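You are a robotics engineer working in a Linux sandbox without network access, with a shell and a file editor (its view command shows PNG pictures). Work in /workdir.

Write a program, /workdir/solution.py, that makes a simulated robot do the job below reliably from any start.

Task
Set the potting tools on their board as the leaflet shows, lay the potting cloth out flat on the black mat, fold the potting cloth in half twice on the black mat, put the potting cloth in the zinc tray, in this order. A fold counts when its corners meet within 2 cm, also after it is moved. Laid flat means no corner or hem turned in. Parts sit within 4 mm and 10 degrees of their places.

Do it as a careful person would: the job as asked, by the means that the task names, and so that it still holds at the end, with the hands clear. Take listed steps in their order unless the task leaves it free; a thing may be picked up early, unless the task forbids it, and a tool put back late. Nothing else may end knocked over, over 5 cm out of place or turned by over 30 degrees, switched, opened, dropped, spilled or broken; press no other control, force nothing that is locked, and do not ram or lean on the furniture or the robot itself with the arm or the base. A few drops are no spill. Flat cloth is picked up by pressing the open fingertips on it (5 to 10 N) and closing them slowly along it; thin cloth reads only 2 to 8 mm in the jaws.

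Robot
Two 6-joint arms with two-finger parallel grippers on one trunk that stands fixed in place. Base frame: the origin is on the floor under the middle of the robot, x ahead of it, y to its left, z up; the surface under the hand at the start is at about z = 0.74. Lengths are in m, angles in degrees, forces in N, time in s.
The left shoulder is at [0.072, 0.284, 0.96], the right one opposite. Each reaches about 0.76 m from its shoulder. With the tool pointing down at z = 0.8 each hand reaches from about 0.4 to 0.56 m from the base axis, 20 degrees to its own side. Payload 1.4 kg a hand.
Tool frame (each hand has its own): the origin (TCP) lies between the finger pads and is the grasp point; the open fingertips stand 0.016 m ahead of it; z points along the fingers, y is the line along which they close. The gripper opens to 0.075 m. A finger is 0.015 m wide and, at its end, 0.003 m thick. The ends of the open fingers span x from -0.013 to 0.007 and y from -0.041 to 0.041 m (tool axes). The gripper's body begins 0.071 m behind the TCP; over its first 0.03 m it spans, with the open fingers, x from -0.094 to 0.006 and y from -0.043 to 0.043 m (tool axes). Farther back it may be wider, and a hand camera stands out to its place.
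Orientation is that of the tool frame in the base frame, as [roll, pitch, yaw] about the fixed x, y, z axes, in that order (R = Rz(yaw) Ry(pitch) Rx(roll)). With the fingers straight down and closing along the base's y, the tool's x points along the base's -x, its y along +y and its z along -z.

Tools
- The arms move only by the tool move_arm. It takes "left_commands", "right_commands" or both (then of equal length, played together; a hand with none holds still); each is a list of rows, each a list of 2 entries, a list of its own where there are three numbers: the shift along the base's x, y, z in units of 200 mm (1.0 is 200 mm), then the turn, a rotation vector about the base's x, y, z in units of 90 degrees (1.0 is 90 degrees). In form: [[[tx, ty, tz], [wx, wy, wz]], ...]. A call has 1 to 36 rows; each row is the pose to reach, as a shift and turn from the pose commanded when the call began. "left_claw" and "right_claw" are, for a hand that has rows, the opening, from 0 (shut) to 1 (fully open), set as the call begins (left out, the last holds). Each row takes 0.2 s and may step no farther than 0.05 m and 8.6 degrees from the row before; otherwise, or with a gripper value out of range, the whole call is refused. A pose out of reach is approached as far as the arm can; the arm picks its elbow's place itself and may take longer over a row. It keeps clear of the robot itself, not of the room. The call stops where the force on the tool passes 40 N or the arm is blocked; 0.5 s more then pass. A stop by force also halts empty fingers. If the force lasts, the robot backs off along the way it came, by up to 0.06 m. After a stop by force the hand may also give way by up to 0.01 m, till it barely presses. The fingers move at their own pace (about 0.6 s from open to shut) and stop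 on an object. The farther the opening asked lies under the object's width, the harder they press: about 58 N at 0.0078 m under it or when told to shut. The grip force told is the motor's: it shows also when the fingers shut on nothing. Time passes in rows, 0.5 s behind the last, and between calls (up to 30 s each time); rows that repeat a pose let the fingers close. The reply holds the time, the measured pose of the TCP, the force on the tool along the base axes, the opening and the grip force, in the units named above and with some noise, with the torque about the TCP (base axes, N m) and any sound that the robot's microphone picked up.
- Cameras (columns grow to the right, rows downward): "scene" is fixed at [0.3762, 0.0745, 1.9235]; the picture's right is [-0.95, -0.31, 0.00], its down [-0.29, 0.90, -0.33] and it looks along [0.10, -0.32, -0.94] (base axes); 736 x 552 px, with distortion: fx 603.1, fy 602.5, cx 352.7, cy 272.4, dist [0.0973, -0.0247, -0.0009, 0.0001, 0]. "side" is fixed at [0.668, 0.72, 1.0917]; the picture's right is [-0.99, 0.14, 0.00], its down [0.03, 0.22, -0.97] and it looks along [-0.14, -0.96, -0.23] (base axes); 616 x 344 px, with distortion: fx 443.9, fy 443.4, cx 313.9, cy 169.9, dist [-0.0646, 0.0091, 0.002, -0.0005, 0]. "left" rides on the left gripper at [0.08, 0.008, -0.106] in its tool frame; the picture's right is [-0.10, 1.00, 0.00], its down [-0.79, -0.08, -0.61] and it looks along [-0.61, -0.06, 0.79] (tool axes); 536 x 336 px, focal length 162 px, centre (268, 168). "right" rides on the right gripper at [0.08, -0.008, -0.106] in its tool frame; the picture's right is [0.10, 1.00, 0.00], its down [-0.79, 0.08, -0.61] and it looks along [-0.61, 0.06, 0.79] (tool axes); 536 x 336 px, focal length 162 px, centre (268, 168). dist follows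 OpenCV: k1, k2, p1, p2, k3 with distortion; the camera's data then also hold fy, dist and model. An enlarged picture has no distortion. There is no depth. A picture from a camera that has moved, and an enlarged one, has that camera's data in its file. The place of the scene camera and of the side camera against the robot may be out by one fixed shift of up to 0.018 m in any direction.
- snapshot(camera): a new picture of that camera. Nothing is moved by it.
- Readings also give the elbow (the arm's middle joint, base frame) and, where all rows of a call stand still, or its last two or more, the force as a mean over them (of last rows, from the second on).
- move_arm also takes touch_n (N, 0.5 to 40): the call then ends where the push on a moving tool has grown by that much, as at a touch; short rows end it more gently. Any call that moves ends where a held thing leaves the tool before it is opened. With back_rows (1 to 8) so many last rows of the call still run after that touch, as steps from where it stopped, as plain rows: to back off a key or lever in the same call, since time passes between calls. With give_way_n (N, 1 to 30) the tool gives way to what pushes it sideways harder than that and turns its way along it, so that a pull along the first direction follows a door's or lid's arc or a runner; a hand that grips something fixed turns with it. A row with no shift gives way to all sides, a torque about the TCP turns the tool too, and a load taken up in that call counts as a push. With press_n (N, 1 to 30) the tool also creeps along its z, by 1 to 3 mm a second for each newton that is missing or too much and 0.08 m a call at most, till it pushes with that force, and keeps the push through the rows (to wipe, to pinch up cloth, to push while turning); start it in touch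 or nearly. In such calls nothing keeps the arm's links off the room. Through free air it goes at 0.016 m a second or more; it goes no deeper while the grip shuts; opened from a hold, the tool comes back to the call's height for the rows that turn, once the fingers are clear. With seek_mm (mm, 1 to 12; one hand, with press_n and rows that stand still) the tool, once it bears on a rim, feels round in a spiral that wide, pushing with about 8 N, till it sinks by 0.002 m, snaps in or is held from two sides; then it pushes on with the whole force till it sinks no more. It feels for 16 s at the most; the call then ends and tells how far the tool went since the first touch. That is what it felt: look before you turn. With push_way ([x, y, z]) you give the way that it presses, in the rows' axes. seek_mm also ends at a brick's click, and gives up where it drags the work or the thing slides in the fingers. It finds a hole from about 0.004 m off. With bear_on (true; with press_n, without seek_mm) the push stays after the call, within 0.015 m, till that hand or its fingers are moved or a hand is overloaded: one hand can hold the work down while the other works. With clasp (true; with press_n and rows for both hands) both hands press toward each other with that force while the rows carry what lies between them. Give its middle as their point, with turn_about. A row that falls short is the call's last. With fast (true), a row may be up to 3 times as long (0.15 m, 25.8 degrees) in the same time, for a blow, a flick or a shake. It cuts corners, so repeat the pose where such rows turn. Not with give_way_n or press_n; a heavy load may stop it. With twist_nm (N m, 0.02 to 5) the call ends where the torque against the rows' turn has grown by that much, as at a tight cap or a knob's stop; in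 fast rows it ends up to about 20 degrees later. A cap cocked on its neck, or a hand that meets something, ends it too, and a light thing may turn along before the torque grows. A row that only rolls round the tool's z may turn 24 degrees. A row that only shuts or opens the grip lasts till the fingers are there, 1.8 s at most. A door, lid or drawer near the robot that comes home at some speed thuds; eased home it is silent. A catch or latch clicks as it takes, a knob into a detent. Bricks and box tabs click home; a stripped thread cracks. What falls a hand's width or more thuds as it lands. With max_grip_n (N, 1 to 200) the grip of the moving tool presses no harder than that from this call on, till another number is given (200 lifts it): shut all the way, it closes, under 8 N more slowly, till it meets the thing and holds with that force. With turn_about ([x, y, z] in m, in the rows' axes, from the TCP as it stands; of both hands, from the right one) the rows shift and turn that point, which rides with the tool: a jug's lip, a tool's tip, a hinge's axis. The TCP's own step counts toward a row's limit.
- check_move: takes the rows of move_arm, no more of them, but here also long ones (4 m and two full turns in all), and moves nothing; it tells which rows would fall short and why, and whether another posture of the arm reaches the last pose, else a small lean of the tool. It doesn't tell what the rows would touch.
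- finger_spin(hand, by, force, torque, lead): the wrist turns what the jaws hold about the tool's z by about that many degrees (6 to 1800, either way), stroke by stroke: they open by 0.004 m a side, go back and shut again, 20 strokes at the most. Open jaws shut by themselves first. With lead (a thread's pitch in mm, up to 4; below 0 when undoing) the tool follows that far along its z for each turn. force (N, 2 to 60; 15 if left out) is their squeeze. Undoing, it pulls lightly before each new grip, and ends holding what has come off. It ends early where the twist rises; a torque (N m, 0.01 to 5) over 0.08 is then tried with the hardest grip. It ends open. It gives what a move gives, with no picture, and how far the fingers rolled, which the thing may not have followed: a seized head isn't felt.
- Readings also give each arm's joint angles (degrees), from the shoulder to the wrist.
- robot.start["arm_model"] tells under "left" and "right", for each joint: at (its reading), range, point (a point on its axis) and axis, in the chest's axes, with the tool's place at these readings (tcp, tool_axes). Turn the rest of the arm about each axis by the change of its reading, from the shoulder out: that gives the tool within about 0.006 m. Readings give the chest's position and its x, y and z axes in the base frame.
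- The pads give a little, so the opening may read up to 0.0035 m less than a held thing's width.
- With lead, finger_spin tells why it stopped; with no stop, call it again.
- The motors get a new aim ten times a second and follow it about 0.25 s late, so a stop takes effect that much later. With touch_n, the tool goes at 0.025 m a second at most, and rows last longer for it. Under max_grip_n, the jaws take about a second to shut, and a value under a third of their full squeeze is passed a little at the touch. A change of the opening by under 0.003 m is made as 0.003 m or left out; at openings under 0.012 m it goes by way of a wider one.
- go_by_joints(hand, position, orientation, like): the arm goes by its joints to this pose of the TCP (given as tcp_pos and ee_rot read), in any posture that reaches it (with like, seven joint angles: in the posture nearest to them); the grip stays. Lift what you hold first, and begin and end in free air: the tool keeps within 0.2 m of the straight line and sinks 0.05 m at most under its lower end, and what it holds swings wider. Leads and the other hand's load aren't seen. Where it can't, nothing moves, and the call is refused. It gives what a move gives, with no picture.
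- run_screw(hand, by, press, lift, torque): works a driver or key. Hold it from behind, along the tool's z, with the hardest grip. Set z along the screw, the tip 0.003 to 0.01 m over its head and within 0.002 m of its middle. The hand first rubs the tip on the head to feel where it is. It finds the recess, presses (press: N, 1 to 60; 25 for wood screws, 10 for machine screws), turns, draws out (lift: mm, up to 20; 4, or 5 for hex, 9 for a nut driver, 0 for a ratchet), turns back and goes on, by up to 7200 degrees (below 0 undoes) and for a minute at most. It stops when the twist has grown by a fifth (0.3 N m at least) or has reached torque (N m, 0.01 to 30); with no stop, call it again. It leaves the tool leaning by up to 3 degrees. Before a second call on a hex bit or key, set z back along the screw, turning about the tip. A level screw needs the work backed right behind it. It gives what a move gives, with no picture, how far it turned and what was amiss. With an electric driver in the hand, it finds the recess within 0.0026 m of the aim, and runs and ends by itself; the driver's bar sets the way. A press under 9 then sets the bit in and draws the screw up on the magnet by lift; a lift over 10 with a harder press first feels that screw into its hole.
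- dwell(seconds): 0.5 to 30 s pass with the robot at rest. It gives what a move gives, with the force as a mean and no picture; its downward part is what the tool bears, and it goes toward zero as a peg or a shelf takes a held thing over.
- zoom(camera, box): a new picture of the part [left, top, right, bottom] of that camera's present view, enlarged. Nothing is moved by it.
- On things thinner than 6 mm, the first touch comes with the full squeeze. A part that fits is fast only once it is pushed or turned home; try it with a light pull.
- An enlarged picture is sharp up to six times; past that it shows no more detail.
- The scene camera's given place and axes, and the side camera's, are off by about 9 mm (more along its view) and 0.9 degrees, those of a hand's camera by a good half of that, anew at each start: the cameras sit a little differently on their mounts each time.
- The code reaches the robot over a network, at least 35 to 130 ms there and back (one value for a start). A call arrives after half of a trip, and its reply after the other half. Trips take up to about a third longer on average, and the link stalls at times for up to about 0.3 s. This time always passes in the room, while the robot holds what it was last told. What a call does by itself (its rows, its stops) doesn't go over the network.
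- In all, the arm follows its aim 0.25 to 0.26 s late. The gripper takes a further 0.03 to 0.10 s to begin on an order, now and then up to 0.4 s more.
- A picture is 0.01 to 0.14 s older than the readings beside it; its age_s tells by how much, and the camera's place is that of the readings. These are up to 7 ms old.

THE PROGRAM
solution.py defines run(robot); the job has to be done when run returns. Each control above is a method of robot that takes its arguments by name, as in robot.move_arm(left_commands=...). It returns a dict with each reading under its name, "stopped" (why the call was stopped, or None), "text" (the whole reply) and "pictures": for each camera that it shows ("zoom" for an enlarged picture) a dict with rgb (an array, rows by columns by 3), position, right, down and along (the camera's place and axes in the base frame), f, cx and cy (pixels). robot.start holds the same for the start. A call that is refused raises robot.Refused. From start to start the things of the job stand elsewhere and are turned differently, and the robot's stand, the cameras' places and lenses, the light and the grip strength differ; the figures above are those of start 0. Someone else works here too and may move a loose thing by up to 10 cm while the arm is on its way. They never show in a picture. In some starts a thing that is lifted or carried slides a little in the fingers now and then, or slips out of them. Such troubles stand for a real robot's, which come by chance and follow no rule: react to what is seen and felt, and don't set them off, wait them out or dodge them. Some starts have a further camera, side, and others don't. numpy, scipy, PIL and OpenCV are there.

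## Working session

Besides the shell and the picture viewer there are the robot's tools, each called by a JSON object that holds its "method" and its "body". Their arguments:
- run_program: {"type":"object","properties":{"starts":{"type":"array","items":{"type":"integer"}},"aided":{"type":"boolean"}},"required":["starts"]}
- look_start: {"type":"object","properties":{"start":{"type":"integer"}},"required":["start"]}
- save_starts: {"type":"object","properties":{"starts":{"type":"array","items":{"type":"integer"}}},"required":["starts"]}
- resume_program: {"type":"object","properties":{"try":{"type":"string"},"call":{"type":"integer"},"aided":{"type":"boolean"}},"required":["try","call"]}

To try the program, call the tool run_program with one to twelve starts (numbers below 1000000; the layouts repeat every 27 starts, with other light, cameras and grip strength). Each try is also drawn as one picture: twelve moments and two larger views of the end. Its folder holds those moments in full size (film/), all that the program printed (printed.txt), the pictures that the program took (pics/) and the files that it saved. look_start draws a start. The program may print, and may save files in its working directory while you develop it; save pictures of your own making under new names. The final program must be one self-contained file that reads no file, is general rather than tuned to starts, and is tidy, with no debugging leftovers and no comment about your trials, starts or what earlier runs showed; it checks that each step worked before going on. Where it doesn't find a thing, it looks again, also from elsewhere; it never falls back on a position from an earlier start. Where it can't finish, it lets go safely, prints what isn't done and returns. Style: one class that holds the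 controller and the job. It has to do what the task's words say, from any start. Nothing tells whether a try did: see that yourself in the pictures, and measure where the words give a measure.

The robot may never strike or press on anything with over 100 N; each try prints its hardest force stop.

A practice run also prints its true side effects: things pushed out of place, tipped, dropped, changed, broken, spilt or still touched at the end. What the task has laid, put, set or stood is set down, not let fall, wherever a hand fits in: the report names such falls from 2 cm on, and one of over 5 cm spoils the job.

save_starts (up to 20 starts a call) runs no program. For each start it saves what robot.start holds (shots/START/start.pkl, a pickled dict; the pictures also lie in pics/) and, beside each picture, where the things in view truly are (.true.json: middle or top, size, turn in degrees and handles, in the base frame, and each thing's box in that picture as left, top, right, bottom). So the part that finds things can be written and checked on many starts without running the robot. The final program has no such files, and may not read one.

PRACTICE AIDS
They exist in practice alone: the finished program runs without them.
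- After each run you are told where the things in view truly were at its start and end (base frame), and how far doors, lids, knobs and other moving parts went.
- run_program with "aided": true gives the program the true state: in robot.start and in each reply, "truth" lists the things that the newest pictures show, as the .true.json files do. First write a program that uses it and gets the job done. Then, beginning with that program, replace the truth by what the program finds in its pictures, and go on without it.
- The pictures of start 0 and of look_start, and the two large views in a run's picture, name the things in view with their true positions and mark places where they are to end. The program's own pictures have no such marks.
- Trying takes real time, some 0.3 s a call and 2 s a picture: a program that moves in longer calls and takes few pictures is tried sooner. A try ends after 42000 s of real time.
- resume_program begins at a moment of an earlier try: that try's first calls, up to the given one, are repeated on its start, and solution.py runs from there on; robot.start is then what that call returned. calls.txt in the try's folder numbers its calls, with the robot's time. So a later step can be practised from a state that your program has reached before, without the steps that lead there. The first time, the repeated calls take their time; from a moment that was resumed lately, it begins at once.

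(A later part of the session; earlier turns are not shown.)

```bash
cd /workdir && python - <<'EOF'
p='src/q_fold.py';s=open(p).read()
a=s.index('    def slide_strip(');b=s.index('    def fold(self')
s=s[:a]+'''    def slide_cloth(self, middle, by, swing):
        """Presses the open fingertips on the middle of the folded cloth, and turns and slides it; gives the turn that was made."""
        for part in (1.0, 0.6, 0.3):
            moves = [flat_pose(*middle + s * by, 0.0, s * swing) @ pose(p=-lift_to(middle, 0.0)) for s in np.linspace(0, part, 4)[1:]]
            options = [(h, *self.pinch_options(h, middle, along, FULL_GAP, 0.0, moves)) for h in HANDS for along in np.radians(range(0, 180, 30))]
            hand, poses, costs = min(options, key=lambda o: o[2].min())
            if costs.min() < 50:
                log('   slide', hand, np.round(part * by * 1e3), round(np.degrees(part * swing)), 'cost %.1f' % costs.min())  # DEV
                self.stroke(hand, poses[costs.argmin()], part * by, FULL_GAP, part * swing)
                return part * swing
        return 0.0

'''+s[b:]
a=s.index('    def plan_tow(');b=s.index('        hand = plan.hand\n')
s=s[:a]+'''    def plan_tow(self, point, along, by, height):
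        """How one hand takes the folded cloth by its crease at a point and tows it, low, over the rim into the tray."""
        route = [lift_to(point + 0.04 * unit(by), MAT_Z + height), lift_to(point + by - 0.03 * unit(by), MAT_Z + height), lift_to(point + by, TRAY_Z + 0.009)]
        best = NS(cost=math.inf)
        for hand in HANDS:
            poses, costs = self.pinch_options(hand, point, along, TOW_GAP, 0.0, height=MAT_Z + 0.007)
            for half in np.split(np.arange(len(poses)), 2):
                k = half[costs[half].argmin()]
                if costs[k] < min(best.cost, 50):
                    plans, cost = self.plan_routes({hand: poses[k]}, {hand: route}, creased=True)
                    if cost < 50 and costs[k] + 0.2 * cost < best.cost:
                        best = NS(cost=costs[k] + 0.2 * cost, hand=hand, pose=poses[k], plans=plans)
        return best

    def tow(self, view, closed, way, height=0.035, aside=0.03):
        """Tows the folded cloth, whose first and second crease face these directions, into the tray; tells whether it was held."""
        corners = hem_corners(view)
        k = np.argmax(corners @ (closed + way))
        near = sorted((corners[k - 1], corners[(k + 1) % 4]), key=lambda c: c @ way)
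        back, along = unit(near[0] - corners[k]), unit(near[1] - corners[k])
        point = near[0] - back * min(norm(near[0] - corners[k]) - 0.003, HALF_SIDE - RIDGE + 0.008) + aside * along
        plan = self.plan_tow(point, heading(across(along)), self.tray[:2, 3] - corners.mean(0), height)
        log('   tow', plan.cost, plan.cost < 50 and plan.hand, 'size %.3f %.3f' % (norm(near[0] - corners[k]), norm(near[1] - corners[k])))  # DEV
        if plan.cost >= 50:
            return False
'''+s[b:]
open(p,'w').write(s)
p='exp/devhead.py';s=open(p).read()
s=s.replace("""            return r
        return g""","""            if k!='check_move' and 'short' in r.get('text',''): i=r['text'].index('short');log('   [short]',s.n,r['text'][max(0,i-80):i+120].replace('\\n',' '))
            return r
        return g""")
open(p,'w').write(s)
p='exp/plib.py';s=open(p).read()
a=s.index('def dev_follow(');b=s.index('def folded_view')
s=s[:a]+'''def dev_follow(j,plans):
    h=list(plans)[0];P=plans[h];k=len(P)//2
    j.follow({h:P[:k]},.025,free=False);sidepic(j,'tow',j.tip(h),.16);frame(j.picture('scene',box_round(moved_camera(j.scene,j.scene_pose),box_corners(j.tip(h),.2),0)).rgb[::2,::2],'tow');dev_laid(j);j.follow({h:P[k:]},.025,free=False);dev_laid(j)
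def dev_place(j,p): log('   fold: grip %d mid %s way %d %s'%(np.degrees(heading(p.grip.u)),p.middle,np.degrees(heading(p.way)),np.round(p.parts,1)),'tilt',[round(np.degrees(np.arcsin(abs(p.plans[h][-1][2,1])))) for h in HANDS])
def dev_ridge(j,view,place,shifts):
    ref=keepv(j,view,'ref');C0=true_corners(j).copy();g=place.grip
    for h in HANDS:
        p=g.middle+SIDE[h]*g.reach*g.u;v=j.look_at_cloth(h,p,.2)
        if v: keepv(j,v,'lift',hand=h,T=j.where(h),ref=ref,point=p,way=place.way,shift=shifts[h],u=g.u)
    log('   hems moved',np.round((true_corners(j)-C0)[:,:2]@place.way*1e3))
'''+s[b:]
a=s.index('def layer_test(');b=s.index('def stage_items')
s=s[:a]+s[b:]
a=s.index('def stage_folds(');b=s.index('def stage_end')
s=s[:a]+'''def rot(v,a): return direction(heading(v)+a)
def stage_folds(j,v):
    for k in range(2):
        p=j.fold(v,j.first_folds(v))
        if p: break
        v,ok=j.smooth(j.cloth_in_sight())
    if not p: return
    v=folded_view(j,'fold1');j.closed=p.way;sidepic(j,'strip',np.r_[v.middle,MAT_Z],.15);checkpoint(j,'fold1');stage_turn(j,v)
def stage_turn(j,v):
    for k in range(3):
        C=hem_corners(v);n=across(C-np.roll(C,-1,0));j.closed=unit(n[np.argmax(n@j.closed)])
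        g=j.strip_places(C.mean(0),j.closed)[0];now=j.second_grip_cost(C.mean(0),j.closed);log('   strip now %.1f swing %d by %s'%(now,np.degrees(g.swing),g.middle-C.mean(0)))
        if abs(g.swing)<.3 and now<1.5 and norm(g.middle-C.mean(0))<.03: break
        j.closed=rot(j.closed,j.slide_cloth(C.mean(0),g.middle-C.mean(0),g.swing));v=folded_view(j,'slid')
    checkpoint(j,'turned');stage_second(j,v)
def stage_second(j,v):
    for k in range(2):
        p=j.fold(v,j.second_folds(v,j.closed));v=folded_view(j,'fold2')
        if p: break
    if not p: return
    j.way=p.way;sidepic(j,'pack',np.r_[v.middle,MAT_Z],.12);checkpoint(j,'fold2');stage_tow(j,v)
def stage_tow(j,v,**o):
    C=hem_corners(v);sw=wrap(heading(j.tray[:2,3]-C.mean(0))-heading(j.closed+j.way))
    if abs(sw)>.3:
        sw=j.slide_cloth(C.mean(0),np.zeros(2),sw);j.closed,j.way=rot(j.closed,sw),rot(j.way,sw);v=folded_view(j,'slid')
    j.tow(v,j.closed,j.way,**o);v=folded_view(j,'towed',j.tray[:2,3]);sidepic(j,'end',np.r_[v.middle,MAT_Z],.15)
'''+s[b:]
open(p,'w').write(s)
open('exp/q2.py','w').write('''def run(robot):
    j=restore(robot);guarded(stage_folds,j,j.cloth_in_sight());times(j)
''')
s=open('t52.py').read()
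s=s.replace("j.slide_strip(p.middle,g)","j.slide_cloth(p.middle,g.middle-p.middle,g.swing)")
a=s.index("    w=j.plan_tow")
s=s[:a]+'''    by=j.tray[:2,3]-q.middle;sw=wrap(heading(by)-heading(q.way+g.closed));did=j.slide_cloth(q.middle,np.zeros(2),sw);w2,c2=[direction(heading(x)+did) for x in (q.way,g.closed)]
    w=j.plan_tow(q.middle+w2*.07+c2*.064,heading(w2),by,.035)
    print(s,'| turn %d %d tow %.1f'%(np.degrees(sw),np.degrees(did),w.cost),w.cost<50 and w.hand[0],flush=True)
'''
open('t52.py','w').write(s)
EOF
(python t52.py 0 1 4 9 > tmp/a.txt 2>&1 &  python t52.py 14 20 25 26 > tmp/b.txt 2>&1; wait); cat tmp/a.txt tmp/b.txt | cut -d'|' -f3-; ./mk.sh clib ilib plib q2
cat > t53.py <<'EOF'
# mock smoke test of the fold stages of solution.py
exec(open('mock.py').read());import traceback
src=open('exp/plib.py').read();exec(src[src.index('def rot('):src.index('def stage_end')])
for n in ('dev_smooth','dev_round','dev_near','dev_laid','dev_ridge','sidepic','checkpoint'): globals()[n]=lambda *a:0
exec(src[src.index('def dev_place'):src.index('def dev_ridge')])
def dev_follow(j,p): j.follow(p,.03)
R=pickle.load(open('tmp/rooms.pkl','rb'));import pickle
def rect(mid,u,half):
    G=plan_points(mid,.3);m=(np.abs((G-mid)@u)<half[0])&(np.abs((G-mid)@across(u))<half[1])
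    t=np.zeros(m.shape+(3,),np.float32);t[m]=(.2,-.2,5);return cloth_view(G[0,0],t,np.zeros(m.shape,bool))
j,_=mock_job(1);vars(j).update(R[1]);j.park();j.cloth_shift=lambda *a:np.zeros(2);j.robot.check_move=lambda **k:{'text':''}
m=j.mat[:2,3];X=np.array([1.,0])
seq=[rect(m,X,(.094,.188)),rect(m-[.01,.06],X,(.188,.094)),rect(m-[.01,.06],X,(.085,.094)),rect(m-[.01,.06],direction(-.9),(.085,.094)),rect(m,X,(.09,.09))]
def folded_view(j,*a): j.park();return seq.pop(0)
stage_folds(j,rect(m,X,(.188,.188)));print(j.robot.far)
EOF
sed -i 's/^R=pickle.load(open(.tmp\/rooms.pkl.,.rb.));import pickle/import pickle;R=pickle.load(open("tmp\/rooms.pkl","rb"))/' t53.py; python t53.py | cut -c1-150
```

```text
 F2 [0.  0.1] way 175 [0.9 1.  3.3] tilt [7, 15] ap 47 | turn 32 32 tow 0.6 r
 F2 [-0.01 -0.07] way -1 [0.7 0.2 3.7] tilt [0, 0] ap 46 | turn -29 -29 tow 0.2 r
 F2 [-0.1  -0.07] way 179 [0.7 0.4 2.8] tilt [0, 7] ap 46 | turn 62 62 tow 0.3 r
 F2 [-0.07 -0.08] way 176 [0.7 0.4 2.9] tilt [0, 7] ap 47 | turn 59 59 tow 0.2 r
 F2 [-0.03  0.04] way 179 [0.7 0.4 3.1] tilt [7, 0] ap 46 | turn 51 51 tow 0.4 r
 F2 [0.01 0.04] way 10 [0.7 0.2 3.6] tilt [0, 0] ap 47 | turn -35 -35 tow 0.4 r
 F2 [ 0.  -0.1] way 179 [0.7 0.5 3.3] tilt [0, 7] ap 46 | turn 73 73 tow 0.4 r
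 F2 [-0.08 -0.01] way 179 [0.7 0.3 2.8] tilt [7, 0] ap 46 | turn 54 54 tow 0.3 r
   fold: grip 89 mid [0.436 0.086] way 179 [0.1 0.1 5.3] tilt [23, 23]
   pinch left lean 12 0.002 [[0, 0, 1], [-13, -6, -18], [-13, -6, -18]]
   pinch right lean 0 0.002 [[0, 0, 1], [-13, -4, -20], [-13, -4, -20]]
   strip now 204.1 swing 90 by [-0.0135 -0.0555]
   slide left [-13. -55.] 90 cost 0.0
   stroke left [-13. -55.   0.] [[0, 0, 1], [-6, 1, -9], [-6, 1, -9]]
   strip now 0.8 swing 0 by [-0.0035  0.0045]
   fold: grip 89 mid [0.422 0.03 ] way 0 [0.7 0.2 3.8] tilt [0, 0]
   pinch left lean 28 0.002 [[0, 0, 1], [-13, 15, -26], [-13, 15, -26]]
   pinch right lean 20 0.002 [[0, 0, 1], [-15, -12, -22], [-15, -12, -22]]
   slide left [0. 0.] -31 cost 0.0
   stroke left [0. 0. 0.] [[0, 0, 1], [-5, 2, -10], [-5, 2, -10]]
   tow 0.20715617996361751 right size 0.169 0.187
   tow grip 0.002
0
```

{"method": "resume_program", "body": {"try": "035_start1", "call": 690, "aided": true}}

```text
start 1: the program ran to its end; ended at 1313 s after 103 calls; force stops 0; side effects: none; picture: runs/039_start1/film.png
truly, at the start (base frame, m): tool board middle [0.442, 0.427, 0.751], turned -147.0 degrees; red mini spade middle [0.462, -0.362, 0.753], turned -13.0 degrees; yellow mini rake middle [0.497, -0.204, 0.754], turned -13.0 degrees; blue mini brush middle [0.448, -0.414, 0.753], turned -13.0 degrees; purple mini dibber middle [0.484, -0.256, 0.753], turned -13.0 degrees; white mini fork middle [0.474, -0.309, 0.753], turned -13.0 degrees; squeeze bottle middle [0.593, -0.374, 0.807], turned -103.0 degrees; air blower middle [0.576, -0.446, 0.8], turned -103.0 degrees; sealed powder tub middle [0.609, -0.302, 0.767], turned -103.0 degrees; twine spool middle [0.625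, -0.23, 0.769], turned -103.0 degrees; potting cloth middle [0.44, 0.089, 0.764], its own corners [[0.339, 0.162, 0.743], [0.428, 0.092, 0.743], [0.546, 0.012, 0.743], [0.366, 0.131, 0.77]], 20% lying open; black mat top [0.436, 0.1, 0.742], turned -90.0 degrees; kit tray top [0.518, -0.319, 0.744], turned -103.0 degrees; zinc tray middle [0.518, -0.319, 0.748], turned -103.0 degrees
truly, at the end (base frame, m): tool board middle [0.406, 0.495, 0.751], turned -148.0 degrees; red mini spade middle [0.332, 0.625, 0.763], turned -148.0 degrees; yellow mini rake middle [0.355, 0.591, 0.765], turned -148.0 degrees; blue mini brush middle [0.375, 0.557, 0.764], turned -148.0 degrees; purple mini dibber middle [0.396, 0.527, 0.764], turned -148.0 degrees; white mini fork middle [0.415, 0.489, 0.764], turned -148.0 degrees; squeeze bottle middle [0.514, 0.404, 0.813], turned -146.0 degrees; air blower middle [0.444, 0.359, 0.806], turned -146.0 degrees; sealed powder tub middle [0.478, 0.462, 0.773], turned -147.0 degrees; twine spool middle [0.407, 0.416, 0.774], turned -146.0 degrees; potting cloth middle [0.524, -0.327, 0.748], its own corners [[0.481, -0.223, 0.75], [0.525, -0.198, 0.764], [0.502, -0.194, 0.758], [0.479, -0.224, 0.747]], 29% lying open; black mat top [0.436, 0.1, 0.742], turned -90.0 degrees; kit tray top [0.505, -0.358, 0.744], turned -103.0 degrees
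```

```bash
cd /workdir; grep -v "board share\|tray score" runs/039_start1/dev.txt | cut -c1-230; python vv.py 4 330 runs/039_start1/v_*{fold1,slid,fold2,towed}.pkl; cp tmp/m.png tmp/m1.png; ls runs/039_start1/f_*
```

```text
restored /workdir/runs/035_start1/ck_690.pkl 0.0003999999999999704
   fold: grip 87 mid [0.434 0.085] way 177 [0.1 0.2 5.2] tilt [23, 31]
   shift left [-4.6  1.4] 0.99 known 0.66
   shift right [ 0.9 -4.4] 0.99 known 0.72
   pinch left lean 12 0.0025 [[2, -1, 4], [1, -1, 3], [-3, 1, 3]]
   pinch right lean 0 0.0025 [[1, 0, 3], [0, 0, 1], [-2, -1, 1]]
   hems moved [0. 0. 0. 0.]
   laid {'03': [-3, 1, -1], '12': [-1, 3, -2]}
FOLD 005_fold1 share 0.511 {'03': [-4, 1, -1], '12': [-2, 3, -2]} top 0.75 t 1196 n 723
CHECKPOINT fold1 call 726 clock 1198.7
   strip now 3.3 swing 90 by [-0.022 -0.083]
   slide left [-22. -83.] 90 cost 0.0
   stroke left [-22. -83.   0.] [[1, 0, 3], [1, 0, 2], [-20, -73, 2]]
FOLD 006_slid share 0.467 {'03': [-1, -3, -1], '12': [-4, 0, -2]} top 0.777 t 1227 n 740
   strip now 0.8 swing 10 by [ 0.006 -0.003]
CHECKPOINT turned call 741 clock 1231.8
   fold: grip 70 mid [0.406 0.029] way -19 [0.7 0.1 3.7] tilt [7, 0]
   shift left [-3.6  1.4] 0.97 known 0.66
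   shift right [ 2.1 -0.1] 0.97 known 0.82
   pinch left lean 24 0.0049 [[1, -2, 7], [0, -1, 4], [-2, 0, 5]]
   pinch right lean 24 0.0034 [[0, 1, 6], [0, -1, 4], [-6, 1, 5]]
   hems moved [0. 0. 0. 0.]
   laid {'01': [43, 31, -2], '02': [20, 27, -2], '03': [0, -1, -2], '12': [-23, -4, 0], '13': [-43, -32, 0], '23': [-20, -28, 0]}
FOLD 012_fold2 share 0.269 {'01': [43, 31, -2], '02': [20, 27, -2], '03': [1, -1, -2], '12': [-23, -4, 0], '13': [-42, -32, 0], '23': [-19, -28, 0]} top 0.776 t 1274 n 767
CHECKPOINT fold2 call 770 clock 1276.6
   tow 0.2257162175459349 right size 0.191 0.186
   tow grip 0.0053
   laid {'01': [48, 28, -4], '02': [26, 29, -4], '03': [-1, -1, -2], '12': [-22, 1, 0], '13': [-49, -29, 2], '23': [-27, -30, 2]}
   laid {'01': [44, 25, 14], '02': [21, 29, 8], '03': [-2, -1, -3], '12': [-23, 4, -6], '13': [-46, -26, -17], '23': [-23, -30, -11]}
FOLD 013_towed share 0.284 {'01': [44, 25, 14], '02': [21, 29, 8], '03': [-2, -1, -3], '12': [-23, 4, -6], '13': [-46, -26, -17], '23': [-23, -30, -11]} top 0.765 t 1312 n 791
real {'snapshot': 12, 'zoom': 19, 'go_by_joints': 29, 'move_arm': 250, 'check_move': 0, 'move_armP': 97, 'dwell': 4} cpu 14
runs/039_start1/f_000.png
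runs/039_start1/f_001.png
runs/039_start1/f_002.png
runs/039_start1/f_003.png
runs/039_start1/f_004.png
```

View /workdir/tmp/m1.png

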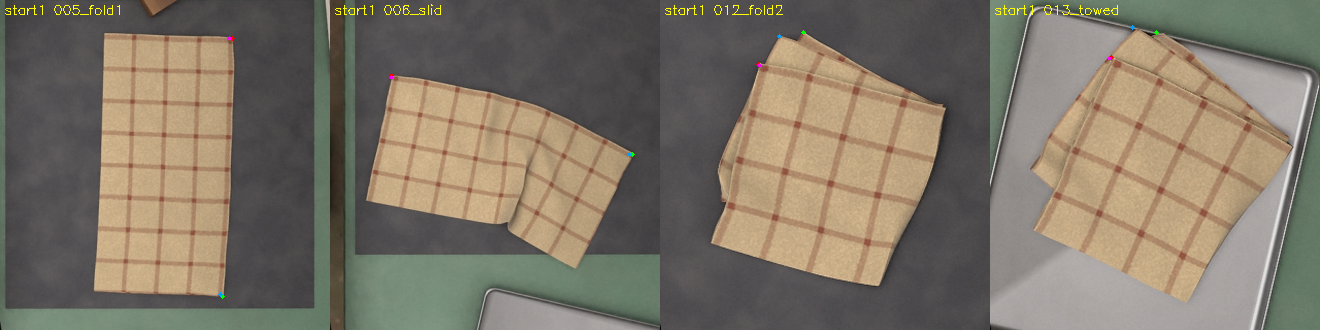

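```bash
cd /workdir
python - <<'EOF'
p='src/p_cloth.py';s=open(p).read()
a=s.index('    def plan_stroke(');b=s.index('    def smooth(')
s=s[:a]+'''    def draw_cloth(self, point, by, swing=0.0, gap=STROKE_GAP, height=MAT_Z):
        """Strokes the cloth from a point by a shift and a turn, with the hand that is best for it; tells whether one could."""
        options, moves = [], [flat_pose(*point + s * by, 0.0, s * swing) @ pose(p=-lift_to(point, 0.0)) for s in (0.5, 1.0)]
        for hand, off in itertools.product(HANDS, (0.0, 0.4, -0.4, 0.8, -0.8, 1.2, -1.2)):
            T, cost = self.pinch_options(hand, point, heading(point - SHOULDER[hand][:2]) + math.pi / 2 + off, gap, 0.0, moves, height)
            _, room = self.pose_quality(hand, np.array(moves) @ T[cost.argmin()], gap, ("table", OTHER[hand]))
            options.append((cost.min() + 0.1 * abs(off) + norm(point - SHOULDER[hand][:2]) + 50 * (room.min() < 0.006), hand, T[cost.argmin()]))
        cost, hand, T = min(options, key=lambda o: o[0])
        if cost < 50:
            self.stroke(hand, T, by, gap, swing)
        return cost < 50

'''+s[b:]
s=s.replace('''                hand, T, cost = self.plan_stroke(point, by, STROKE_GAP)
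                if cost < 50:
                    self.stroke(hand, T, by, STROKE_GAP)
''','''                if self.draw_cloth(point, by):
''')
s=s.replace("log('   stroke', hand, np.round(by * 1e3),","log('   stroke', hand, np.round(by * 1e3), round(np.degrees(swing)),")
open(p,'w').write(s)

p='src/e_cloth_vision.py';s=open(p).read()
s+='''

def oblong(view, closed):
    """The folded cloth's corners, anticlockwise from the edge that about faces a direction; its sides; and how far it is from a rectangle."""
    corners = hem_corners(view)
    corners = np.roll(corners, -int(np.argmax([across(unit(a - b)) @ closed for a, b in zip(corners, np.roll(corners, -1, 0))])), 0)
    sides = np.roll(corners, -1, 0) - corners
    marks = corners[:, None] + np.linspace(0.08, 0.92, 25)[:, None] * sides[:, None]
    skew = abs(norm(corners[0] - corners[2]) - norm(corners[1] - corners[3]))
    return NS(corners=corners, middle=corners.mean(0), sides=np.linalg.norm(sides, axis=1), facing=across(unit(sides[2] - sides[0])),
              ragged=cKDTree(view.outline).query(marks)[0].max(1), skew=skew)


def towed(corners, point, by):
    """Where a flat thing with these corners goes when it is drawn at a point, and how far it turns."""
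    swing, spread = 0.0, 0.28 * ((corners - corners.mean(0)) ** 2).sum(1).mean()
    for _ in range(5):
        arm = point - corners.mean(0)
        step = across(arm) @ by / 5 / (spread + arm @ arm)
        corners, point, swing = point + by / 5 + (corners - point) @ turn(step * UP)[:2, :2].T, point + by / 5, swing + step
    return corners, swing
'''
open(p,'w').write(s)

p='src/q_fold.py';s=open(p).read()
a=s.index('    def second_folds(');b=s.index('    def fold(self')
s=s[:a]+'''    def second_folds(self, view, strip):
        return self.plan_folds(self.crease_grips(view, strip.corners, (0, 2)), 0.0, lambda way: -0.3 * unit(way + strip.facing) @ self.to_tray())

    def strip_places(self, strip):
        """The strip's present place and the best place on the mat for its second fold, each with its cost."""
        ground, middles = self.ground_costs(), np.vstack([strip.middle, box_grid(self.mat[:2, 3], (0.14, 0.14), 0.014)[:, :2]])
        reach, places = np.max([np.linalg.norm(middles - SHOULDER[h][:2], axis=1) for h in HANDS], 0), []
        for swing in np.radians(np.roll(np.arange(-120, 121, 10), -12)):
            facing = direction(heading(strip.facing) + swing)
            cost = (6 * self.footprint_costs(ground, middles, facing, (HALF_SIDE / 2 + 0.01, HALF_SIDE + 0.01)) + 0.25 * abs(swing)
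                    + 2 * np.linalg.norm(middles - strip.middle, axis=1) - 0.3 * facing @ self.to_tray() + 5 * np.maximum(reach - 0.46, 0))
            for k in [0] * (not places) + list(np.argsort(cost)[[0, 5, 15]]):
                span = (HALF_SIDE / 2 - HEM_INSET - 0.004 * bool(places)) * facing
                grip = min(self.pinch_pair({"left": middles[k] + s * span, "right": middles[k] - s * span}, heading(across(facing)), FOLD_GAP)[1] for s in (1, -1))
                places.append(NS(cost=cost[k] + grip, middle=middles[k], swing=swing, grip=grip))
        return places[0], min(places[1:], key=lambda place: place.cost)

    def steer_strip(self, strip, place):
        """Draws the strip by the corner, and in the way, that bring it nearest to a place."""
        ground, options, length = self.ground_costs(), [], across(strip.facing)
        for corner, angle, run in itertools.product(strip.corners, np.radians(range(0, 101, 20)), (0.025, 0.05, 0.09, 0.13)):
            out, aside = (u * np.sign(u @ (corner - strip.middle)) for u in (length, strip.facing))
            point, by = corner - 0.028 * (out + aside), run * (math.cos(angle) * out + math.sin(angle) * aside)
            corners, swing = towed(strip.corners, point, by)
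            lying = self.footprint_costs(ground, corners.mean(0), direction(heading(length) + swing), (HALF_SIDE, HALF_SIDE / 2))
            cramped = max(0.03 - map_value(ground, ground.room, point + by), 0) + 0.01 * map_value(ground, ground.cost, np.array([point, point + by])).sum()
            options.append((0.3 * abs(place.swing - swing) + norm(place.middle - corners.mean(0)) + 0.15 * lying + 3 * cramped + 0.1 * run, point, by, swing))
        return any(self.draw_cloth(*option[1:]) for option in sorted(options, key=lambda o: o[0])[:25])

    def arrange_strip(self, closed):
        """Turns and straightens the strip until both hands can take it across its middle; gives the view and the strip, or None."""
        for attempt in range(14):
            view = self.cloth_in_sight()
            strip = view and oblong(view, closed)
            if not strip or not 0.4 < view.share < 0.56:
                return None
            closed, short, (here, best) = strip.facing, CLOTH_SIDE - strip.sides[[0, 2]], self.strip_places(strip)
            flaw = max(*short, *strip.ragged[[0, 2]], 0.7 * strip.skew)
            dev_strip(self, view, strip, flaw, here, best)  # DEV
            if flaw < 0.035 and (here.grip > best.grip + 1.2 or here.cost > best.cost + 0.5 + 0.15 * attempt):
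                self.steer_strip(strip, best)
            elif flaw > 0.008 + 0.0004 * attempt:
                k = 2 * int(short.argmax())
                ends = sorted(((k, k + 1), (k + 1, k)), key=lambda e: (strip.corners[e[0]] - strip.corners[e[1]]) @ (strip.middle - best.middle))
                any(self.draw_cloth(strip.corners[i] + 0.04 * unit(strip.middle - strip.corners[i]) + 0.01 * unit(strip.corners[3 - i] - strip.corners[i]),
                                    (0.015 + flaw) * unit(strip.corners[i] - strip.corners[other])) for i, other in ends)
            else:
                return view, strip
        return None

'''+s[b:]
a=s.index('    def tow(self');b=s.index('        if plan.cost >= 50:\n            return False')
s=s[:a]+'''    def tow(self, packet, closed, height=0.035, aside=0.03):
        """Tows the folded cloth, whose first crease about faces a direction, into the tray; tells whether it was held."""
        k = int((packet.corners[1] - packet.corners[0]) @ closed > 0)
        apex, along, back = packet.corners[k], packet.corners[1 - k] - packet.corners[k], packet.corners[3 - k] - packet.corners[k]
        point = apex + unit(back) * max(norm(back) - HALF_SIDE + RIDGE - 0.008, 0.003) + aside * unit(along)
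        by = self.tray[:2, 3] - packet.middle
        plan = self.plan_tow(point, heading(across(along)), by + 0.015 * unit(by), height)
        log('   tow', plan.cost, plan.cost < 50 and plan.hand, 'size', packet.sides)  # DEV
'''+s[b:]
s+='''
    def settle_in_tray(self):
        """Slides the folded cloth off the tray's rim, square into its middle; gives the view of it once it lies inside, or None."""
        for attempt in range(4):
            self.park()
            self.track_furniture(self.picture("scene"))
            view = self.look_at_cloth("scene", self.tray[:2, 3], 0.3)
            if view is None:
                break
            margin = (TRAY_HALF - np.abs(apply(inverse(self.tray), lift_to(view.outline, TRAY_Z))[:, :2])).min()
            dev_tray(self, view, margin)  # DEV
            if margin > 0.012 - 0.002 * attempt:
                return view
            packet = oblong(view, self.tray[:2, 0])
            if attempt == 3 or norm(packet.middle - self.tray[:2, 3]) > 0.11:
                break
            swing = 0.8 * wrap(heading(self.tray[:, 0]) - heading(packet.facing))
            self.draw_cloth(packet.middle, self.tray[:2, 3] - packet.middle, swing, 0.06, TRAY_Z + 0.002)
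        return None
'''
open(p,'w').write(s)

p='exp/plib.py';s=open(p).read()
a=s.index('def stage_turn(');b=s.index('def stage_end')
s=s[:a]+'''def stage_turn(j,v):
    for k in range(2):
        r=j.arrange_strip(j.closed)
        if not r: return
        v,st=r;j.closed=st.facing;checkpoint(j,'turned')
        p=j.fold(v,j.second_folds(v,st))
        if p: break
    if not p: return
    v=folded_view(j,'fold2');j.way=p.way;sidepic(j,'pack',np.r_[v.middle,MAT_Z],.12);checkpoint(j,'fold2');stage_tow(j,v)
def stage_tow(j,v,**o):
    for k in range(3):
        P=oblong(v,j.way);j.way=P.facing;j.closed=across(j.way)*np.sign(across(j.way)@j.closed);sw=wrap(heading(j.tray[:2,3]-P.middle)-heading(j.closed+j.way))
        if abs(sw)<.3: break
        for sw in np.clip(sw,-1.6,1.6)*np.array([1,.6,.3]):
            if j.draw_cloth(P.middle,np.zeros(2),sw,.06): break
        j.closed,j.way=rot(j.closed,sw),rot(j.way,sw);v=folded_view(j,'slid')
    j.tow(P,j.closed,**o);v=j.settle_in_tray();log('IN TRAY',bool(v));sidepic(j,'end',j.tray[:3,3],.15)
def dev_strip(j,v,s,flaw,here,best): log('STRIP',keepv(j,v,'strip'),'share %.3f flaw %.0f'%(v.share,flaw*1e3),*[np.round(x*1e3).astype(int).tolist() for x in (s.sides,s.ragged,s.skew)],'facing %d here %.1f/%.1f best %.1f/%.1f swing %d by %s'%(np.degrees(heading(s.facing)),here.cost,here.grip,best.cost,best.grip,np.degrees(best.swing),best.middle-s.middle),pairs(j))
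def dev_tray(j,v,m): log('TRAYED',keepv(j,v,'tray'),'share %.3f margin %.0f'%(v.share,m*1e3),pairs(j),'t %.0f n %d'%(j.reading['clock'],j.robot.n))
'''+s[b:]
s=s.replace("C0=true_corners(j).copy();g=place.grip","C0=np.array(j.flat_truth);g=place.grip").replace("def dev_place(j,p): log(","def dev_place(j,p): j.flat_truth=true_corners(j).copy();log(")
open(p,'w').write(s)
EOF
cat > t53.py <<'EOF'
# mock smoke test of the fold stages with a rigid strip model
exec(open('mock.py').read());import traceback,pickle
src=open('exp/plib.py').read();exec(src[src.index('def rot('):src.index('def stage_end')])
for n in ('dev_smooth','dev_round','dev_near','dev_laid','dev_ridge','sidepic','checkpoint','keepv','pairs','dev_tray'): globals()[n]=lambda *a:0
def dev_place(j,p):
    log('   fold: grip %d mid %s way %d %s'%(np.degrees(heading(p.grip.u)),p.middle-j.mat[:2,3],np.degrees(heading(p.way)),np.round(p.parts,1)))
    j.next=rc(p.middle,p.way,(.094,p.grip.reach+.014))
def dev_laid(j): j.C=j.next
def dev_follow(j,p): j.follow(p,.03);j.C=j.C+j.tray[:2,3]-j.C.mean(0)
R=pickle.load(open("tmp/rooms.pkl","rb"))
def rc(mid,u,half): return np.array([mid+a*half[0]*u+b*half[1]*across(u) for a,b in((1,1),(-1,1),(-1,-1),(1,-1))])
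def see(j):
    G=plan_points(j.C.mean(0),.3);m=cv2.fillPoly(np.zeros(G.shape[:2],np.uint8),[np.round((j.C-G[0,0])*1e3).astype(np.int32)],1)>0
    t=np.zeros(m.shape+(3,),np.float32);t[m]=(.2,-.2,5);return cloth_view(G[0,0],t,np.zeros(m.shape,bool))
def folded_view(j,*a): j.park();return see(j)
L=log
def log(*a):
    if not str(a[0]).startswith(('   pinch','   tow grip')): print(*[str(x)[:130] for x in a])
for i in map(int,sys.argv[1:]):
    j,_=mock_job(i);vars(j).update(R[i]);j.park();j.cloth_shift=lambda *a:np.zeros(2);j.robot.check_move=lambda **k:{'text':''};print('LAYOUT',i)
    j.cloth_in_sight=lambda:folded_view(j);j.look_at_cloth=lambda *a:see(j);j.track_furniture=lambda *a:0;j.picture=lambda *a:0;j.robot.n=0
    def stroke(hand,T,by,gap,swing=0):
        p=apply(T,FINGERTIP)[:2];j.C=p+by+(j.C-p)@turn(swing*UP)[:2,:2].T;print('   stroke',hand,np.round(by*1e3),round(np.degrees(swing)))
    j.stroke=stroke
    j.C=j.best_square(apply(j.table_frame(),box_corners([0,0,0],[.188,.188,0])[[0,2,6,4]][::-1])[:,:2])
    stage_folds(j,see(j))
EOF
(python t53.py 1 4 0 > tmp/a.txt 2>&1 &  python t53.py 9 25 16 > tmp/b.txt 2>&1; wait); cat tmp/a.txt tmp/b.txt | sed 's/^STRIP.*facing/  facing/' | cut -c1-130
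```

```text
LAYOUT 1
   fold: grip 89 mid [ 0.    -0.014] way 179 [0.1 0.1 5.3]
  facing 179 here 204.5/204.0 best 1.2/0.8 swing 80 by [-0.   -0.07] 0
   stroke right [128.  23.] 28
  facing -152 here 205.3/204.0 best 1.1/0.8 swing 59 by [-0.0755 -0.0579] 0
   stroke left [-103.  -79.] 28
  facing -124 here 0.9/0.7 best 0.8/0.8 swing 29 by [-0.0089 -0.0525] 0
   fold: grip 55 mid [-0.028 -0.042] way -34 [0.7 0.4 4.2]
   tow 0.2475348998685156 right size [0.1889 0.1875 0.1889 0.1875]
IN TRAY True
LAYOUT 4
   fold: grip 89 mid [-0.098 -0.014] way 179 [0.  0.3 5.6]
  facing 179 here 204.4/204.0 best 1.6/0.8 swing 90 by [ 0.084 -0.084] 0
   stroke right [128.  23.] 28
  facing -152 here 204.7/204.0 best 1.4/0.8 swing 59 by [ 0.0225 -0.0579] 0
   stroke left [-40. -31.] 11
  facing -141 here 4.3/3.2 best 1.3/0.8 swing 50 by [ 0.0431 -0.0552] 0
   stroke right [25.  4.] 3
  facing -137 here 3.5/2.7 best 1.3/0.8 swing 40 by [ 0.0231 -0.0357] 0
   stroke left [-15. -20.] 6
  facing -132 here 3.1/2.1 best 1.3/0.8 swing 40 by [ 0.0319 -0.0457] 0
   stroke right [ 37. -34.] 4
  facing -127 here inf/inf best 1.2/0.8 swing 29 by [0.0059 0.0076] 0
   stroke left [-23. -44.] 11
  facing -116 here 208.2/206.1 best 1.2/0.8 swing 20 by [0.0238 0.0045] 0
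   stroke left [-14. -48.] 11
  facing -105 here 3.4/0.7 best 1.1/0.8 swing 10 by [0.0387 0.0187] 0
   stroke right [24. -7.] 2
  facing -103 here 3.1/0.7 best 1.1/0.8 swing 10 by [0.0185 0.0306] 0
   stroke right [ -1. -25.] 6
  facing -97 here 3.3/0.7 best 1.1/0.8 swing 0 by [0.0235 0.0388] 0
   stroke left [ 8. 24.] -6
  facing -103 here 3.3/0.7 best 1.1/0.8 swing 10 by [0.0252 0.0294] 0
   stroke right [ -1. -25.] 6
  facing -97 here 3.5/0.7 best 1.1/0.8 swing 0 by [0.0302 0.0376] 0
   stroke left [ 8. 24.] -6
  facing -103 here 3.4/0.7 best 1.1/0.8 swing 10 by [0.0319 0.0281] 0
   fold: grip 76 mid [-0.084 -0.07 ] way 166 [0.7 0.6 2.9]
   stroke left [0. 0.] 73
   tow 0.4946015709743785 right size [0.1887 0.1887 0.1887 0.1887]
IN TRAY True
LAYOUT 0
   fold: grip 134 mid [0.014 0.028] way 44 [1.3 1.6 5.6]
  facing 45 here inf/inf best 2.3/0.9 swing -90 by [-0.014 -0.   ] 0
   stroke right [-106.  -75.] -28
  facing 17 here inf/inf best 2.4/0.8 swing -110 by [0.0109 0.0617] 0
   stroke right [129.  17.] -28
  facing -10 here inf/inf best 2.2/0.9 swing -40 by [-0.0259  0.0043] 0
   stroke right [-84.  31.] -20
  facing -29 here inf/inf best 2.1/0.9 swing -20 by [0.0148 0.0131] 0
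   stroke right [ 69. -58.] -20
  facing -49 here 2.5/1.0 best 2.0/0.9 swing 0 by [-0.0265  0.0185] 0
   fold: grip 130 mid [-0.014  0.126] way -139 [1.  0.9 6.2]
   tow 0.6873035131693666 right size [0.1894 0.188  0.1894 0.188 ]
IN TRAY True
LAYOUT 9
   fold: grip 85 mid [-0.098 -0.028] way 175 [0.2 0.8 5. ]
  facing 175 here 204.5/203.8 best 1.6/0.8 swing 90 by [ 0.084 -0.07 ] 0
   stroke right [129.  13.] 28
  facing -156 here 4.2/3.3 best 1.3/0.8 swing 59 by [ 0.0245 -0.0396] 0
   stroke left [75. 50.] 20
  facing -136 here 3.9/3.2 best 1.2/0.8 swing 40 by [-0.0172 -0.0264] 0
   stroke left [-54. -72.] 20
  facing -117 here 1.7/0.7 best 1.1/0.8 swing 20 by [ 0.0218 -0.0116] 0
   fold: grip 62 mid [-0.056 -0.056] way -27 [0.7 0.4 3.9]
   tow 0.3263825264041987 right size [0.1878 0.1892 0.1878 0.1892]
IN TRAY True
LAYOUT 25
   fold: grip 89 mid [ 0.    -0.014] way 179 [0.  0.1 5.5]
  facing 179 here inf/inf best 1.6/0.8 swing 90 by [-0.    -0.084] 0
   stroke left [128.  23.] 28
  facing -152 here 3.4/2.1 best 1.5/0.8 swing 59 by [-0.0615 -0.0579] 0
   stroke left [-103.  -79.] 28
  facing -124 here 1.7/0.7 best 1.3/0.8 swing 29 by [ 0.0051 -0.0525] 0
   fold: grip 55 mid [ 0.   -0.07] way -34 [0.7 0.5 4. ]
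   tow 0.44170269449173577 right size [0.1889 0.1875 0.1889 0.1875]
IN TRAY True
LAYOUT 16
   fold: grip 89 mid [ 0.07  -0.014] way 179 [0.  0.1 5.9]
  facing 179 here 204.4/204.0 best 1.1/0.8 swing 90 by [-0.07   0.028] 0
   stroke left [-128.  -23.] 28
  facing -152 here 2.9/2.9 best 0.8/0.8 swing 20 by [0. 0.] 0
   stroke right [71. 55.] 20
  facing -132 here 1.7/1.5 best 0.8/0.8 swing 50 by [-0.0361  0.026 ] 0
   stroke right [-49. -76.] 20
  facing -113 here 0.6/0.7 best 0.7/0.8 swing 20 by [-0.0122  0.0015] 0
   fold: grip 66 mid [-0.014  0.014] way -23 [0.7 0.4 3.9]
   stroke right [0. 0.] -20
   tow 0.26684423445461425 right size [0.189  0.1875 0.189  0.1876]
IN TRAY True
```

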